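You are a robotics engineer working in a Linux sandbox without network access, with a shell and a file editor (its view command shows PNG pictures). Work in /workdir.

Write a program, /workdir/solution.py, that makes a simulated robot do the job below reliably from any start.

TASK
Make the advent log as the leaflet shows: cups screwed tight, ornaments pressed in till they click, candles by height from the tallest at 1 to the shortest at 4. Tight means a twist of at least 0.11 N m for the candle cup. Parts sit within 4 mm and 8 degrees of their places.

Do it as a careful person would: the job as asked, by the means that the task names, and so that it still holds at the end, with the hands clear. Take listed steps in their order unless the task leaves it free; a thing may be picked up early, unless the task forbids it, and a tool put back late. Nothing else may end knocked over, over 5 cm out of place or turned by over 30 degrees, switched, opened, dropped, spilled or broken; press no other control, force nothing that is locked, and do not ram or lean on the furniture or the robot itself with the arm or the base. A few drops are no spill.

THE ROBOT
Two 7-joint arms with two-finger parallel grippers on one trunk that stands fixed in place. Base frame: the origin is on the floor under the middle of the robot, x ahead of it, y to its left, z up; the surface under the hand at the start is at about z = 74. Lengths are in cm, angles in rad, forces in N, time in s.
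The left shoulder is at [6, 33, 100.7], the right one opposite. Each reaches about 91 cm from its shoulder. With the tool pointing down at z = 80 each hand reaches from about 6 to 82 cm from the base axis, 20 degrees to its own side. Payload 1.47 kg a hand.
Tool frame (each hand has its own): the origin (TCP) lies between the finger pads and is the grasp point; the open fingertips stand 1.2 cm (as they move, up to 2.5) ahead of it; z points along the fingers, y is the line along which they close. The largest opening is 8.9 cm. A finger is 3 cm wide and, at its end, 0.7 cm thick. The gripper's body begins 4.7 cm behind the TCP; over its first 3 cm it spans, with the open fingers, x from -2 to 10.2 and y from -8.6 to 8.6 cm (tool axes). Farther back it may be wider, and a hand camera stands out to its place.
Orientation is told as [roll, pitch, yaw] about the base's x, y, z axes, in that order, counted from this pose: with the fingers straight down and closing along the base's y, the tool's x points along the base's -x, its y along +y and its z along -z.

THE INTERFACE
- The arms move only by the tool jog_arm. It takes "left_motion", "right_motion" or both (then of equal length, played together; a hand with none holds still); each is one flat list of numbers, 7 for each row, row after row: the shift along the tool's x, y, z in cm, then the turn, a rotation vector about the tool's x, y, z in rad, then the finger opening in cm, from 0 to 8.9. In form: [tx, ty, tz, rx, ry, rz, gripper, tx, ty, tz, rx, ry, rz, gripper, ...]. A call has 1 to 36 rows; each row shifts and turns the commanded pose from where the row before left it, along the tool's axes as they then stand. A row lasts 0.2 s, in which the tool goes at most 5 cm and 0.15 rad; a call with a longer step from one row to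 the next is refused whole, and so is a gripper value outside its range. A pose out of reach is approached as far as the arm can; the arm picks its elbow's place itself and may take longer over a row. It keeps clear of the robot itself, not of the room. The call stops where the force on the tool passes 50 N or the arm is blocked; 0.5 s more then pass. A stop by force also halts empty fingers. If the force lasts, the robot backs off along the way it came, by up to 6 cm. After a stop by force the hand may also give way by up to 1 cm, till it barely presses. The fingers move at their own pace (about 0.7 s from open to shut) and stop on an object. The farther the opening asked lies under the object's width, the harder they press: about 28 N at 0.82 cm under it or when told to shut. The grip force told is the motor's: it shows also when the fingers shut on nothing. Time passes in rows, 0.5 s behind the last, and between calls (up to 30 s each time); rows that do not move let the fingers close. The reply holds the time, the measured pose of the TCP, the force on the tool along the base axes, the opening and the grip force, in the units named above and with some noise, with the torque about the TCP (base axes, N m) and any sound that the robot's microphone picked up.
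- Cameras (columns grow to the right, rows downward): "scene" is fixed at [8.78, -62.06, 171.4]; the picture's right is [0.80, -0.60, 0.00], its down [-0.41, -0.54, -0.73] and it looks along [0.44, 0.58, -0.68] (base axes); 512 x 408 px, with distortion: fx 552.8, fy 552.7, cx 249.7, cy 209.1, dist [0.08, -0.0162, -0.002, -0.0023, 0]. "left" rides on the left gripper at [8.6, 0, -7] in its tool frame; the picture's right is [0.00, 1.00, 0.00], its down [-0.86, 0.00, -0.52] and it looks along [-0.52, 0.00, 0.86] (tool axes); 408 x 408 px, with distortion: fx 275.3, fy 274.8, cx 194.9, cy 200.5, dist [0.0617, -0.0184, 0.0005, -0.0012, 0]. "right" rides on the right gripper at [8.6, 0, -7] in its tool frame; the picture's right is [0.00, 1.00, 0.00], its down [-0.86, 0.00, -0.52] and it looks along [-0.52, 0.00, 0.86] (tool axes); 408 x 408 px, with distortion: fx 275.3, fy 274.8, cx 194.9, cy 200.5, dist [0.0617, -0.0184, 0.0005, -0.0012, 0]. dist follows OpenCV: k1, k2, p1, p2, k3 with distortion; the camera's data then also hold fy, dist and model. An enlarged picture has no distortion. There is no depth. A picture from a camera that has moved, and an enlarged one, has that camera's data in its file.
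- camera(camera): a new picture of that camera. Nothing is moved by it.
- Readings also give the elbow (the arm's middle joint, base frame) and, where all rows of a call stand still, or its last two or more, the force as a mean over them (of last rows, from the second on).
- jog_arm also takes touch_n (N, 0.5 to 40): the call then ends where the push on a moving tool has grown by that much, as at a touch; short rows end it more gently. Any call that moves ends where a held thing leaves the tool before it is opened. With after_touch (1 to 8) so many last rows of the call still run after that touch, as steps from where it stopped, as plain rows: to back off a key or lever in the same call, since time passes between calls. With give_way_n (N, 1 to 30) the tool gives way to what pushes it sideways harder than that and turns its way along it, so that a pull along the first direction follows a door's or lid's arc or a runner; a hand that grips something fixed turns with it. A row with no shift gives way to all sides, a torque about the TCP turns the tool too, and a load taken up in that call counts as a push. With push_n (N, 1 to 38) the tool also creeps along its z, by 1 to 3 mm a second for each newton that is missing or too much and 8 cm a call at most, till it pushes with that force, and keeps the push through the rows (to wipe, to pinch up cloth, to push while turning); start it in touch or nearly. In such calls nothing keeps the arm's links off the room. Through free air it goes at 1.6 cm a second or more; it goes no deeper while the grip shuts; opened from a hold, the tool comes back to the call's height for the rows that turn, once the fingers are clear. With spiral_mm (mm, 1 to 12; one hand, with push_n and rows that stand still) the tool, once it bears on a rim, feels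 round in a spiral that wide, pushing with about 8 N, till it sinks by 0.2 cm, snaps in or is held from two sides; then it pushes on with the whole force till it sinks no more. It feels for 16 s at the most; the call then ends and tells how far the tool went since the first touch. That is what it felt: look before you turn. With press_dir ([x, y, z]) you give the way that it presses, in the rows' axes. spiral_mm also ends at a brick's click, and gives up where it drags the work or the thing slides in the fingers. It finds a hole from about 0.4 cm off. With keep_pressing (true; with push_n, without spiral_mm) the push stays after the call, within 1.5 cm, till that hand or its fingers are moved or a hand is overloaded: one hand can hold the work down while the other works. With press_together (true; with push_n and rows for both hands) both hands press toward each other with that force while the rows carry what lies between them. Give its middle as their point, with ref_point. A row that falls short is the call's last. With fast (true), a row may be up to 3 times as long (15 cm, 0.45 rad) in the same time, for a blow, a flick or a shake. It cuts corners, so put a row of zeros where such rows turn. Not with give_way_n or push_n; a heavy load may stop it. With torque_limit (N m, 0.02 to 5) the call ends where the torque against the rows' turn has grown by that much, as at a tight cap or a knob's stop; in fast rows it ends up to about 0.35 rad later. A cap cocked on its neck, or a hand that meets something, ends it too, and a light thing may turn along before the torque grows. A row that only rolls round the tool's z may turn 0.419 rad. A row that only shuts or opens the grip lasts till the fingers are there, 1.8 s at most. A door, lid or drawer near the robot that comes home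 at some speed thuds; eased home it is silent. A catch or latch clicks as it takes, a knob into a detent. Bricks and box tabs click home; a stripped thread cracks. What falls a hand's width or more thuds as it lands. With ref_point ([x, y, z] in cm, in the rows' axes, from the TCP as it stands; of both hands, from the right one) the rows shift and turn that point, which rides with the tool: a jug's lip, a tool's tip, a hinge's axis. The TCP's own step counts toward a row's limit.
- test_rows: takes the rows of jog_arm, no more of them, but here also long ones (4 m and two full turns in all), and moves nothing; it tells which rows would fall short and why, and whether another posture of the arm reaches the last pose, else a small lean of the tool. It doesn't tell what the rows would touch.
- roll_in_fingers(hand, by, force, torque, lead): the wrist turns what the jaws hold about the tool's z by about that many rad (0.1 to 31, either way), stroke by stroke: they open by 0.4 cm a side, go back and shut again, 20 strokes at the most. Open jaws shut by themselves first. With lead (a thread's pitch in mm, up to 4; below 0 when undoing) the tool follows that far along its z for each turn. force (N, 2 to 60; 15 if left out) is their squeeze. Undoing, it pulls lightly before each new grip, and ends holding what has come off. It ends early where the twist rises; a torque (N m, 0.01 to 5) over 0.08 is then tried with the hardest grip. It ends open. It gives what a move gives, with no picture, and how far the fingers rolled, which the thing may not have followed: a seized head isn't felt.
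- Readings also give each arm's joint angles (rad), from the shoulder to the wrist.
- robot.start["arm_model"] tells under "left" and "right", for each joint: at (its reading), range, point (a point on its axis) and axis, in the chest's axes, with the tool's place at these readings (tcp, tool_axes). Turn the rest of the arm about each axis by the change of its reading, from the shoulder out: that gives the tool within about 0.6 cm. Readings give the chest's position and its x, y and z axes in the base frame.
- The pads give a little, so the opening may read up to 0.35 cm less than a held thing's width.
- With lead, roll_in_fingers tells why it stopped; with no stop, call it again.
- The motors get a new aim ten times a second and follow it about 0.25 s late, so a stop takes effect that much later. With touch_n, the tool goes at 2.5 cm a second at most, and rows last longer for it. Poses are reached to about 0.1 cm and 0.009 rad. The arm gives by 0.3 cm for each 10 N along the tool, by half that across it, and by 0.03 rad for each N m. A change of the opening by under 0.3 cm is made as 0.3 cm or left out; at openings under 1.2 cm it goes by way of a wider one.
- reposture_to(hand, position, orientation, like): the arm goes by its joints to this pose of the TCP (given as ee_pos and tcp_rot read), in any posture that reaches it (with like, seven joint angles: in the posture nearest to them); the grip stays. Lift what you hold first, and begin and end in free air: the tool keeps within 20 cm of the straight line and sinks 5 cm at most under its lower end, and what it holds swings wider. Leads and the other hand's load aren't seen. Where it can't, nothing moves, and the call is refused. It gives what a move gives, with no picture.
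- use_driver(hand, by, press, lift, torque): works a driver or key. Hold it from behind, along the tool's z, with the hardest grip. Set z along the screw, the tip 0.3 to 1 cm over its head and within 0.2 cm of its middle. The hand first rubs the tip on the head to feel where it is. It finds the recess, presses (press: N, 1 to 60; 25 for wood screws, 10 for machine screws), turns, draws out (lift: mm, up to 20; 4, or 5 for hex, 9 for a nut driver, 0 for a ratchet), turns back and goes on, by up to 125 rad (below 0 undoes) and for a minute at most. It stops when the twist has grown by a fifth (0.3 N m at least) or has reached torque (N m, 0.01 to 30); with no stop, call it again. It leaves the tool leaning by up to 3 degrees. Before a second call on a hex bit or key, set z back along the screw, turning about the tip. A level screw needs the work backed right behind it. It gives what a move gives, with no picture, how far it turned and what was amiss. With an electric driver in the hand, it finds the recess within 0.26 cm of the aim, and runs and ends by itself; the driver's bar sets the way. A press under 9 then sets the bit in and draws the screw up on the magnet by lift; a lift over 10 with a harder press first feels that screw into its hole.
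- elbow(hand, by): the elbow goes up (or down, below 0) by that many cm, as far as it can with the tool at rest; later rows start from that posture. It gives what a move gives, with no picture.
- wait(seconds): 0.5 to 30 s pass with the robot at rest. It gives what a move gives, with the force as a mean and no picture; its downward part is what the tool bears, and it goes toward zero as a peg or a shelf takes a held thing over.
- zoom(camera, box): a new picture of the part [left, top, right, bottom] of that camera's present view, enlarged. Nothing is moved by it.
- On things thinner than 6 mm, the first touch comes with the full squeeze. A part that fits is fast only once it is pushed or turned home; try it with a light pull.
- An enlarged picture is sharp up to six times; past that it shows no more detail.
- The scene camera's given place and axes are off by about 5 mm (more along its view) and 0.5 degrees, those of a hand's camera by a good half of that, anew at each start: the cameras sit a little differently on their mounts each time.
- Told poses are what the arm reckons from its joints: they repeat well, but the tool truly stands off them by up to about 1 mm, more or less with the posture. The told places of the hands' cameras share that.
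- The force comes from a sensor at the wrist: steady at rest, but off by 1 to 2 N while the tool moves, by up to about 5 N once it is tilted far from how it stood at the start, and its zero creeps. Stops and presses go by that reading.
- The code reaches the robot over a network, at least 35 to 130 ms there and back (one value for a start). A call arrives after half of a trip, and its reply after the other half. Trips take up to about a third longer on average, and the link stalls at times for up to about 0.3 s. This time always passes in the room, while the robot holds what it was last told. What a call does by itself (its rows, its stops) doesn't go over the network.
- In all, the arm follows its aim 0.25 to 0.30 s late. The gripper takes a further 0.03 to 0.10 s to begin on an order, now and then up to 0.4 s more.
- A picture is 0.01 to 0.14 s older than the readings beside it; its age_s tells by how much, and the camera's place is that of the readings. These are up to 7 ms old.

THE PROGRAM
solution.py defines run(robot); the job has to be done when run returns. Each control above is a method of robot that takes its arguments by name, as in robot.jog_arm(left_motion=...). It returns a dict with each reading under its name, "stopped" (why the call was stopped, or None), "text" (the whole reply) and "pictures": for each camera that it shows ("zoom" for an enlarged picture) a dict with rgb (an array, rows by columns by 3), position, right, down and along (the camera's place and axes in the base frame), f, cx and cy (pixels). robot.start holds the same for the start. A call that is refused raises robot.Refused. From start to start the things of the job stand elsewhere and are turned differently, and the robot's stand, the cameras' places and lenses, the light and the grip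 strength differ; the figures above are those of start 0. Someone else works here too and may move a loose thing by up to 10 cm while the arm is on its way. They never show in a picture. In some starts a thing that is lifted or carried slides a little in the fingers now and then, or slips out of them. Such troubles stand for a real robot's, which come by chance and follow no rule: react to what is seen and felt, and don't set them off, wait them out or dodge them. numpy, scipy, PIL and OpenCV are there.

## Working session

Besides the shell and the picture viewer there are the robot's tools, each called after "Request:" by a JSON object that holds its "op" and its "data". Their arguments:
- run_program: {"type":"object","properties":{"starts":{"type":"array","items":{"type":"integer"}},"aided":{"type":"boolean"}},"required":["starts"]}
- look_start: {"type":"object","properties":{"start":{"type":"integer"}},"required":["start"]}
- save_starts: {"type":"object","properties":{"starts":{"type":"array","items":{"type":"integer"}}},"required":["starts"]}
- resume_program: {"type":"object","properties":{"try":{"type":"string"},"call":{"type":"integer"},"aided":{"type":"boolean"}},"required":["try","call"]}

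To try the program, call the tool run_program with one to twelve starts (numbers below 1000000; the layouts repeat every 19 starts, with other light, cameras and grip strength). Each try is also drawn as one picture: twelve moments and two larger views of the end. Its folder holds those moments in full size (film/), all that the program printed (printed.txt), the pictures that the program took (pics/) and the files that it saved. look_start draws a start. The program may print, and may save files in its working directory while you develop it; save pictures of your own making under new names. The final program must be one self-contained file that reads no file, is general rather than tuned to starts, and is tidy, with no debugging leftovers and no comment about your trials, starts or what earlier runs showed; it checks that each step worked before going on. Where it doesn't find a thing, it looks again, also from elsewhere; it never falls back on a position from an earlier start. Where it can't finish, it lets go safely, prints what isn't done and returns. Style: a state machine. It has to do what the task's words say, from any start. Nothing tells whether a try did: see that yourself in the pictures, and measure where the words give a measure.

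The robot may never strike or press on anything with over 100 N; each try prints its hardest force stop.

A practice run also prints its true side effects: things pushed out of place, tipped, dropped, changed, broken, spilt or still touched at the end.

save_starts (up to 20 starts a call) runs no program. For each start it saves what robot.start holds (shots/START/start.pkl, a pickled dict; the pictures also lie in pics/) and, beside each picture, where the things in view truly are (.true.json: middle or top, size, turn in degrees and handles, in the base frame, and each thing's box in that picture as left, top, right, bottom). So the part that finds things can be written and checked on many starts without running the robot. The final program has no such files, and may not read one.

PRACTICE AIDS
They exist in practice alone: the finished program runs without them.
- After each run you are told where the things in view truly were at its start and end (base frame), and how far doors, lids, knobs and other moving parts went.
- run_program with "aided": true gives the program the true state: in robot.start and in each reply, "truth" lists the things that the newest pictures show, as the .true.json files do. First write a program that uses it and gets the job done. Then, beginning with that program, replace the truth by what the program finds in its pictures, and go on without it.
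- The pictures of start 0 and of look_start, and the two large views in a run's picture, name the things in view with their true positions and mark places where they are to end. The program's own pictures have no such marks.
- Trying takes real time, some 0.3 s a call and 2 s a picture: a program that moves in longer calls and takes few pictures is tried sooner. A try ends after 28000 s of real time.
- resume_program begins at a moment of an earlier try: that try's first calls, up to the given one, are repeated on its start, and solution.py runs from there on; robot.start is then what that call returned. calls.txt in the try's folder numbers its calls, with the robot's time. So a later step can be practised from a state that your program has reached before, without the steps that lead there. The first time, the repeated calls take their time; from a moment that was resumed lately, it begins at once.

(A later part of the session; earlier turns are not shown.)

```bash
cd /workdir && cmp solution.py final_024.py; ls runs/024_start303 runs/024_start303/film; ls runs/024_start303/pics | wc -l; head -5 runs/024_start303/calls.txt; cat runs/024_start303/printed.txt; ls runs | tail -14
```

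```text
runs/024_start303:
calls.txt
film
film.png
pics
printed.txt
solution.py

runs/024_start303/film:
00_0s.png
01_38s.png
02_113s.png
03_174s.png
04_247s.png
05_382s.png
06_535s.png
07_824s.png
08_962s.png
09_1126s.png
10_1384s.png
11_1616s.png
432
1 1.7 s reposture_to
2 8.5 s reposture_to
3 8.5 s zoom
4 8.6 s zoom
5 8.7 s zoom
screw: cup 2 does not get tight
The advent log is made.
023_start283
023_start284
024_start300
024_start301
024_start302
024_start303
024_start304
024_start305
024_start306
024_start307
024_start308
024_start309
024_start310
024_start311
```

View /workdir/runs/024_start303/film.png

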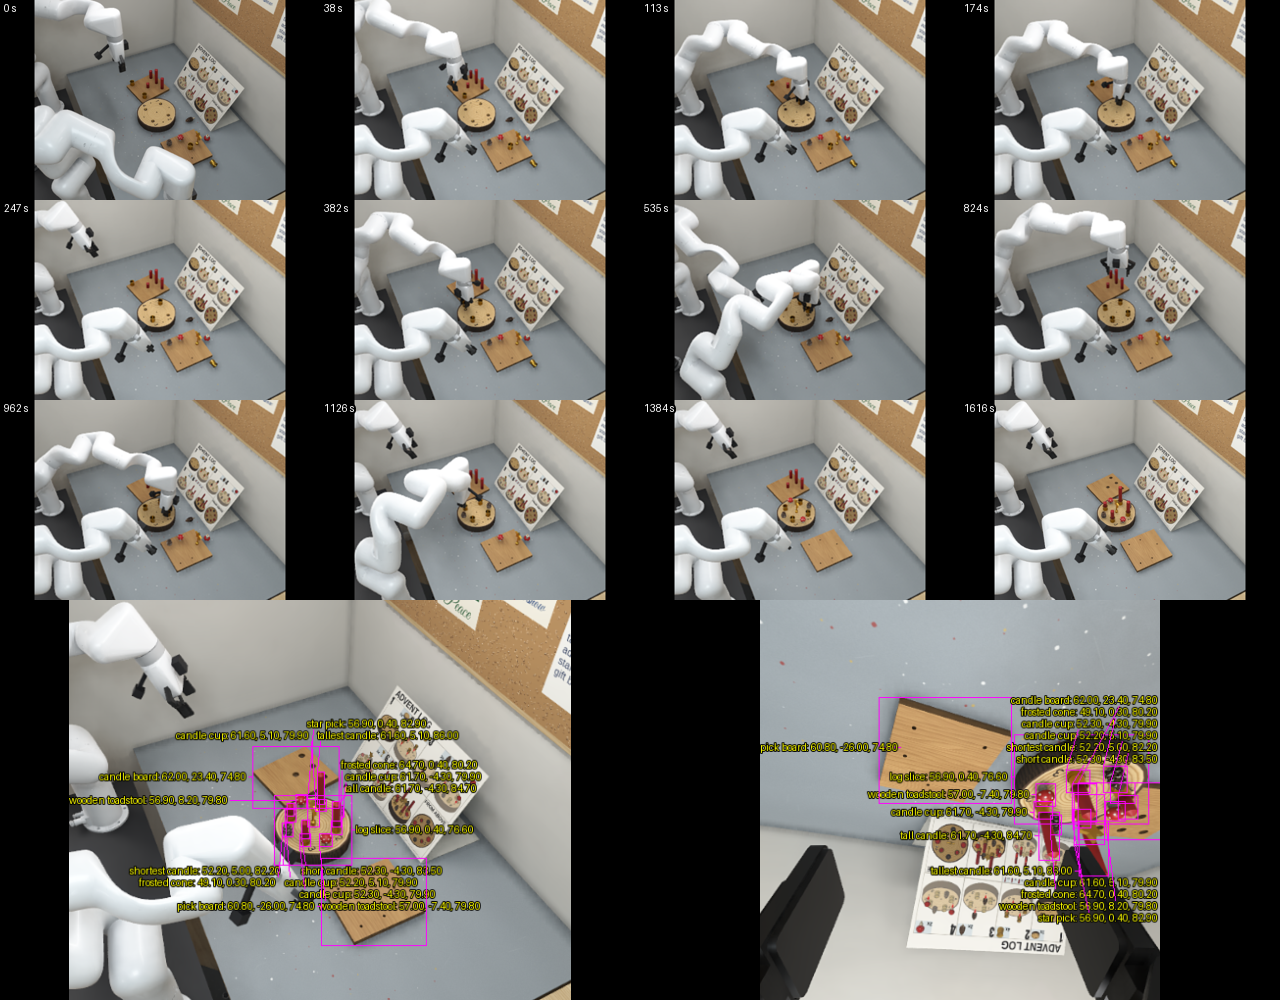

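```bash
cd /workdir && cat > chk.py <<'E'
import numpy as np,sys
# per start: log x y yaw | 4 candles tallest..shortest xyz | 4 cups xyz | 2 cones xyz | 2 toadstools xyz | star xyz yaw
for line in open(sys.argv[1]):
    v=list(map(float,line.replace('|',' ').split())); s=int(v[0]); lx,ly,yaw=v[1:4]; P=np.array(v[4:43]).reshape(13,3); sy=v[43]
    a=np.radians(yaw+90); R=np.array([[np.cos(a),-np.sin(a)],[np.sin(a),np.cos(a)]]); L=(P[:,:2]-[lx,ly])@R
    studs=np.array([(4.7,4.7),(4.7,-4.7),(-4.7,-4.7),(-4.7,4.7)])
    def near(p,q):
        d=np.linalg.norm(p[:,None]-np.array(q),axis=2); assert len(set(d.argmin(1)))==len(q); return d.min(1).max()
    off=[np.linalg.norm(L[:4]-studs,axis=1).max(),near(L[4:8],studs),near(L[8:10],[(7.78,0),(-7.78,0)]),near(L[10:12],[(0,7.78),(0,-7.78)]),np.linalg.norm(L[12])]
    dz=np.abs(P[:,2]-([86,84.7,83.5,82.2]+[79.9]*4+[80.2]*2+[79.8]*2+[82.9])).max()
    print(s,'worst off mm (candle,cup,cone,toad,star)',(10*np.array(off)).round(1),'height mm %.0f'%(10*dz),'star deg %.0f'%((sy-yaw+90)%180-90))
E
cat > r024.txt <<'E'
300 61.1 -1.3 -98 | 66.5 2.7 86.0 65.1 -6.7 84.7 55.8 -5.3 83.5 57.2 4.0 82.2 | 55.8 -5.3 79.9 57.2 4.0 79.9 65.1 -6.6 79.9 66.5 2.7 79.9 | 53.4 -0.2 80.2 68.9 -2.4 80.2 | 60.0 -9.0 79.8 62.2 6.4 79.8 | 61.1 -1.3 82.9 -99
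301 59.7 -7.1 -90 | 64.4 -2.4 86.0 64.4 -11.8 84.7 55.0 -11.8 83.5 55.0 -2.4 82.2 | 55.1 -2.4 79.9 64.4 -11.8 79.9 55.0 -11.8 79.9 64.5 -2.4 79.9 | 51.9 -7.0 80.2 67.5 -7.1 80.2 | 59.7 -14.9 79.8 59.8 0.7 79.8 | 59.7 -7.1 82.9 90
302 68.7 3.4 -88 | 73.2 8.3 86.0 73.6 -1.1 84.7 64.2 -1.4 83.5 63.8 8.0 82.2 | 73.2 8.3 79.9 63.8 7.9 79.9 73.6 -1.1 79.9 64.2 -1.4 79.9 | 60.9 3.1 80.2 76.5 3.7 80.2 | 69.0 -4.4 79.8 68.4 11.2 79.8 | 68.7 3.4 82.9 -88
303 56.9 0.4 -90 | 61.6 5.1 86.0 61.7 -4.3 84.7 52.3 -4.3 83.5 52.2 5.0 82.2 | 52.2 5.1 79.9 61.6 5.1 79.9 52.3 -4.3 79.9 61.7 -4.3 79.9 | 64.7 0.4 80.2 49.1 0.3 80.2 | 57.0 -7.4 79.8 56.9 8.2 79.8 | 56.9 0.4 82.9 -90
304 66.0 6.6 -88 | 70.5 11.5 86.0 70.9 2.1 84.7 61.5 1.7 83.5 61.1 11.1 82.2 | 70.5 11.5 79.9 61.5 1.7 79.9 61.1 11.1 79.9 70.9 2.1 79.9 | 58.2 6.3 80.2 73.8 6.9 80.2 | 66.3 -1.2 79.8 65.7 14.4 79.8 | 66.0 6.6 82.9 -88
305 59.7 -7.1 -90 | 64.4 -2.4 86.0 64.3 -11.8 84.7 55.0 -11.8 83.5 55.0 -2.4 82.2 | 55.0 -2.4 79.9 64.4 -2.4 79.9 64.4 -11.8 79.9 55.0 -11.8 79.9 | 51.9 -7.1 80.2 67.5 -7.1 80.2 | 59.7 0.7 79.8 59.6 -14.9 79.8 | 59.7 -7.1 82.9 -90
306 62.4 8.9 -91 | 67.2 13.5 86.0 66.9 4.1 84.7 57.5 4.3 83.5 57.8 13.7 82.2 | 66.9 4.1 79.9 67.2 13.5 79.9 57.5 4.3 79.9 57.8 13.7 79.9 | 54.6 9.1 80.2 70.1 8.7 80.2 | 62.5 16.7 79.8 62.2 1.1 79.8 | 62.4 8.9 82.9 -92
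307 58.9 -5.9 -91 | 63.8 -1.3 86.0 63.6 -10.7 84.7 54.1 -10.5 83.5 54.3 -1.1 82.2 | 54.1 -10.5 79.9 54.3 -1.1 79.9 63.7 -1.3 79.9 63.5 -10.7 79.9 | 51.1 -5.7 80.2 66.7 -6.0 80.2 | 59.1 1.9 79.8 58.8 -13.7 79.8 | 58.9 -5.9 82.9 -91
308 62.2 3.2 -12 | 58.5 8.7 86.0 67.8 6.8 84.7 65.8 -2.4 83.5 56.6 -0.5 82.2 | 67.7 6.8 79.9 56.6 -0.5 79.9 65.8 -2.4 79.9 58.5 8.7 79.9 | 63.8 10.8 80.2 60.6 -4.5 80.2 | 54.5 4.8 79.8 69.8 1.6 79.8 | 62.2 3.2 82.9 -12
309 60.0 -0.8 -95 | 65.1 3.5 86.0 64.4 -5.8 84.7 55.0 -5.1 83.5 55.7 4.3 82.2 | 65.1 3.5 79.9 55.7 4.3 79.9 55.0 -5.1 79.9 64.3 -5.8 79.9 | 67.8 -1.4 80.2 52.3 -0.1 80.2 | 59.4 -8.5 79.8 60.7 7.0 79.8 | 60.0 -0.8 82.9 -94
310 64.0 -7.1 6 | 58.8 -2.9 86.0 68.1 -2.0 84.7 69.1 -11.3 83.5 59.8 -12.3 82.2 | 59.8 -12.3 79.9 58.8 -3.0 79.9 68.1 -2.0 79.9 69.1 -11.3 79.9 | 64.8 -14.9 80.2 63.1 0.6 80.2 | 71.7 -6.3 79.8 56.2 -8.0 79.8 | 64.0 -7.1 82.9 -174
311 52.7 8.1 76 | 47.0 4.7 86.0 49.3 13.8 84.7 58.4 11.5 83.5 56.1 2.4 82.2 | 49.3 13.8 79.9 58.4 11.5 79.9 46.9 4.7 79.9 56.1 2.4 79.9 | 45.1 10.0 80.2 60.2 6.1 80.2 | 50.7 0.5 79.8 54.6 15.6 79.8 | 52.7 8.1 82.9 -104
E
python3 chk.py r024.txt
python3 - <<'E'
import glob,cv2,numpy as np,os
out=[]
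for s in range(300,312):
    F=sorted(glob.glob('/workdir/runs/024_start%d/pics/*_zoom.png'%s),key=lambda f:int(os.path.basename(f).split('_')[0]))
    im=cv2.resize(cv2.rotate(cv2.imread(F[-4]),cv2.ROTATE_180),(350,350)); cv2.putText(im,str(s),(4,20),0,.7,(0,140,0),2); out.append(im)
cv2.imwrite('/tmp/m.png',np.vstack([np.hstack(out[i:i+4]) for i in (0,4,8)]))
E
```

```text
300 worst off mm (candle,cup,cone,toad,star) [1.  1.  1.  0.2 0. ] height mm 0 star deg -1
301 worst off mm (candle,cup,cone,toad,star) [0. 1. 1. 1. 0.] height mm 0 star deg 0
302 worst off mm (candle,cup,cone,toad,star) [0.8 0.7 0.4 0.4 0. ] height mm 0 star deg 0
303 worst off mm (candle,cup,cone,toad,star) [1. 1. 1. 1. 0.] height mm 0 star deg 0
304 worst off mm (candle,cup,cone,toad,star) [0.5 0.5 0.4 0.4 0. ] height mm 0 star deg 0
305 worst off mm (candle,cup,cone,toad,star) [1.  0.  0.2 1.  0. ] height mm 0 star deg 0
306 worst off mm (candle,cup,cone,toad,star) [1.2 1.2 1.  0.7 0. ] height mm 0 star deg -1
307 worst off mm (candle,cup,cone,toad,star) [1.2 0.3 0.7 0.7 0. ] height mm 0 star deg 0
308 worst off mm (candle,cup,cone,toad,star) [1.1 1.1 0.9 0.9 0. ] height mm 0 star deg 0
309 worst off mm (candle,cup,cone,toad,star) [1.6 1.  0.9 0.9 0. ] height mm 0 star deg 1
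310 worst off mm (candle,cup,cone,toad,star) [1.1 1.1 0.9 1.1 0. ] height mm 0 star deg 0
311 worst off mm (candle,cup,cone,toad,star) [0.2 1.1 1.3 1.3 0. ] height mm 0 star deg 0
```

View /tmp/m.png

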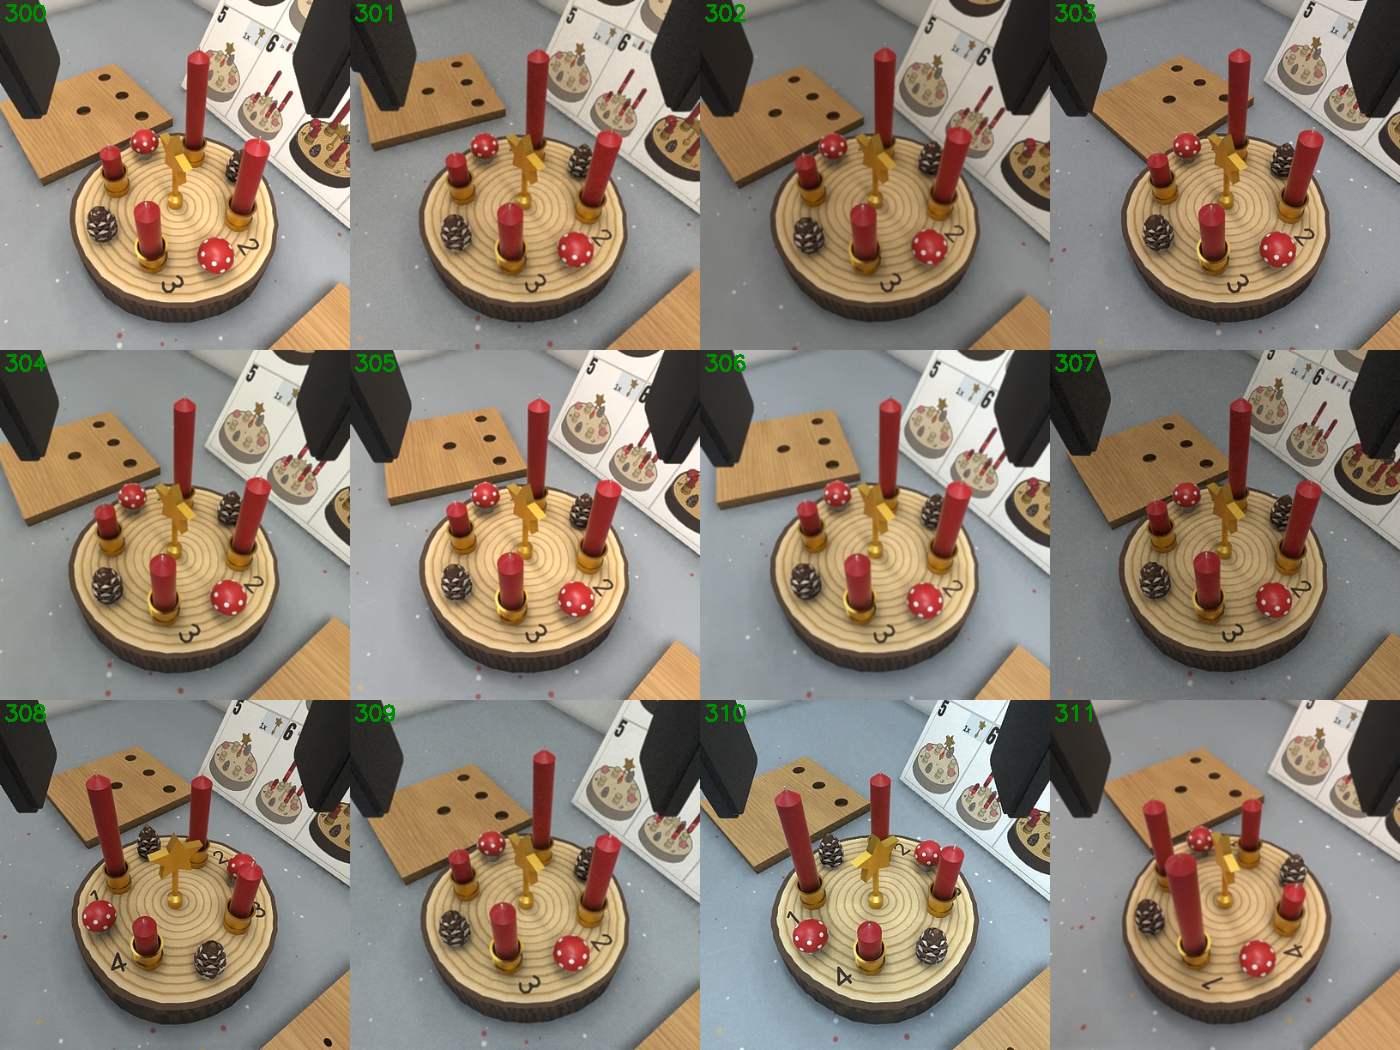

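```bash
cd /workdir && cmp solution.py final_024.py && echo same && wc -l solution.py && cat chk.py && head -c 2500 r024.txt && ls
```

```text
same
2255 solution.py
import numpy as np,sys
# per start: log x y yaw | 4 candles tallest..shortest xyz | 4 cups xyz | 2 cones xyz | 2 toadstools xyz | star xyz yaw
for line in open(sys.argv[1]):
    v=list(map(float,line.replace('|',' ').split())); s=int(v[0]); lx,ly,yaw=v[1:4]; P=np.array(v[4:43]).reshape(13,3); sy=v[43]
    a=np.radians(yaw+90); R=np.array([[np.cos(a),-np.sin(a)],[np.sin(a),np.cos(a)]]); L=(P[:,:2]-[lx,ly])@R
    studs=np.array([(4.7,4.7),(4.7,-4.7),(-4.7,-4.7),(-4.7,4.7)])
    def near(p,q):
        d=np.linalg.norm(p[:,None]-np.array(q),axis=2); assert len(set(d.argmin(1)))==len(q); return d.min(1).max()
    off=[np.linalg.norm(L[:4]-studs,axis=1).max(),near(L[4:8],studs),near(L[8:10],[(7.78,0),(-7.78,0)]),near(L[10:12],[(0,7.78),(0,-7.78)]),np.linalg.norm(L[12])]
    dz=np.abs(P[:,2]-([86,84.7,83.5,82.2]+[79.9]*4+[80.2]*2+[79.8]*2+[82.9])).max()
    print(s,'worst off mm (candle,cup,cone,toad,star)',(10*np.array(off)).round(1),'height mm %.0f'%(10*dz),'star deg %.0f'%((sy-yaw+90)%180-90))
300 61.1 -1.3 -98 | 66.5 2.7 86.0 65.1 -6.7 84.7 55.8 -5.3 83.5 57.2 4.0 82.2 | 55.8 -5.3 79.9 57.2 4.0 79.9 65.1 -6.6 79.9 66.5 2.7 79.9 | 53.4 -0.2 80.2 68.9 -2.4 80.2 | 60.0 -9.0 79.8 62.2 6.4 79.8 | 61.1 -1.3 82.9 -99
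301 59.7 -7.1 -90 | 64.4 -2.4 86.0 64.4 -11.8 84.7 55.0 -11.8 83.5 55.0 -2.4 82.2 | 55.1 -2.4 79.9 64.4 -11.8 79.9 55.0 -11.8 79.9 64.5 -2.4 79.9 | 51.9 -7.0 80.2 67.5 -7.1 80.2 | 59.7 -14.9 79.8 59.8 0.7 79.8 | 59.7 -7.1 82.9 90
302 68.7 3.4 -88 | 73.2 8.3 86.0 73.6 -1.1 84.7 64.2 -1.4 83.5 63.8 8.0 82.2 | 73.2 8.3 79.9 63.8 7.9 79.9 73.6 -1.1 79.9 64.2 -1.4 79.9 | 60.9 3.1 80.2 76.5 3.7 80.2 | 69.0 -4.4 79.8 68.4 11.2 79.8 | 68.7 3.4 82.9 -88
303 56.9 0.4 -90 | 61.6 5.1 86.0 61.7 -4.3 84.7 52.3 -4.3 83.5 52.2 5.0 82.2 | 52.2 5.1 79.9 61.6 5.1 79.9 52.3 -4.3 79.9 61.7 -4.3 79.9 | 64.7 0.4 80.2 49.1 0.3 80.2 | 57.0 -7.4 79.8 56.9 8.2 79.8 | 56.9 0.4 82.9 -90
304 66.0 6.6 -88 | 70.5 11.5 86.0 70.9 2.1 84.7 61.5 1.7 83.5 61.1 11.1 82.2 | 70.5 11.5 79.9 61.5 1.7 79.9 61.1 11.1 79.9 70.9 2.1 79.9 | 58.2 6.3 80.2 73.8 6.9 80.2 | 66.3 -1.2 79.8 65.7 14.4 79.8 | 66.0 6.6 82.9 -88
305 59.7 -7.1 -90 | 64.4 -2.4 86.0 64.3 -11.8 84.7 55.0 -11.8 83.5 55.0 -2.4 82.2 | 55.0 -2.4 79.9 64.4 -2.4 79.9 64.4 -11.8 79.9 55.0 -11.8 79.9 | 51.9 -7.1 80.2 67.5 -7.1 80.2 | 59.7 0.7 79.8 59.6 -14.9 79.8 | 59.7 -7.1 82.9 -90
306 62.4 8.9 -91 | 67.2 13.5 86.0 66.9 4.1 84.7 57.5 4.3 83.5 57.8 13.7 82.2 | 66.9 4.1 79.9 67.2 13.5 79.9 57.5 4.3 79.9 57.8 13.7 79.9 | 54.6 9.1 80.2 70.1 8.7 80.2 | 62.5 16.7 79.8 62.2 1.1 79.8 | 62.4 8.9 82.9 -92
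307 58.9 -5.9 -91 | 63.8 -1.3 86.0 63.6 -10.7 84.7 54.1 -10.5 83.5 54.3 -1.1 82.2 | 54.1 -10.5 79.9 54.3 -1.1 79.9 63.7 -1.3 79.9 63.5 -10.7 79.9 | 51.1 -5.7 80.2 66.7 -6.0 80.2 | 59.1 1.9 79.8 58.8 -13.7 79.8 | 58.9 -5.9 82.9 -91
308 62.2 3.2 -12 | 58.5 8.7 86.0 67.8 6.8 84.7 65.8 -2.4 83.5 56.6 -0.5 82.2 | 67.7 6.8 79.9 56.6 -0.5 79.9 65.8 -2.4 79.9 58.5 8.7 79.9 | 63.8 10.8 80.2 60.6 -4.5 80.2 | 54.5 4.8 79.8 69.8 1.6 79.8 | 62.2 3.2 82.9 -12
309 60.0 -0.8 -95 | 65.1 3.5 86.0 64.4 -5.8 84.7 55.0 -5.1 83.5 55.7 4.3 82.2 | 65.1 3.5 79.9 55.7 4.3 79.9 55.0 -5.1 79.9 64.3 -5.8 79.9 | 67.8 -1.4 80.2 52.3 -0.1 80.2 | 59.4 -8.5 79.8 60.7 7.0 79.8 | 60.0 -0.8 82.9 -94
310 64.0 -7.1 6 | 58.8 -2.9 86.0 68.1 -2.0 84.7 69.1 -11.3 83.5 59.8 -12.3 82.2 | 59.8 -12.3 79.9 58.8 -3.0 79.9 68.1 -2.0 79.9 69.1 -11.3 79.9 | 64.8 -14.9 80.2 63.1 0.6 80.2 | 71.7 -6.3 79.8 56.2 -8.0 79.8 | 64.0 -7.1 82.9 -174
311 52.7 8.1 76 | 47.0 4.7 86.0 49.3 13.8NOTES.md
__pycache__
build.sh
chk.py
dbg.py
dev.py
devlib.py
dlib.py
ds.py
e1.py
e2.py
e3.py
e60.py
e61.py
e62.py
ed.py
exp.py
final_024.py
hl.py
kin.py
lg.sh
lw.py
mont.py
pics
r024.txt
runs
sh.sh
shots
solution.py
src
src_021_backup
src_023_backup
src_024_backup
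start0
sv.py
t1.py
t10.py
t11.py
t12.py
t13.py
t14.py
t15.py
t16.py
t17.py
t18.py
t19.py
t2.py
t20.py
t21.py
t22.py
t23.py
t24.py
t25.py
t26.py
t27.py
t28.py
t29.py
t3.py
t30.py
t31.py
t32.py
t33.py
t34.py
t35.py
t4.py
t40.py
t41.py
t42.py
t43.py
t44.py
t45.py
t46.py
t47.py
t48.py
t49.py
t5.py
t50.py
t51.py
t52.py
t53.py
t54.py
t55.py
t56.py
t57.py
t58.py
t59.py
t6.py
t7.py
t8.py
t9.py
unused.py
v
x1.py
x2.py
x3.py
x4.py
```

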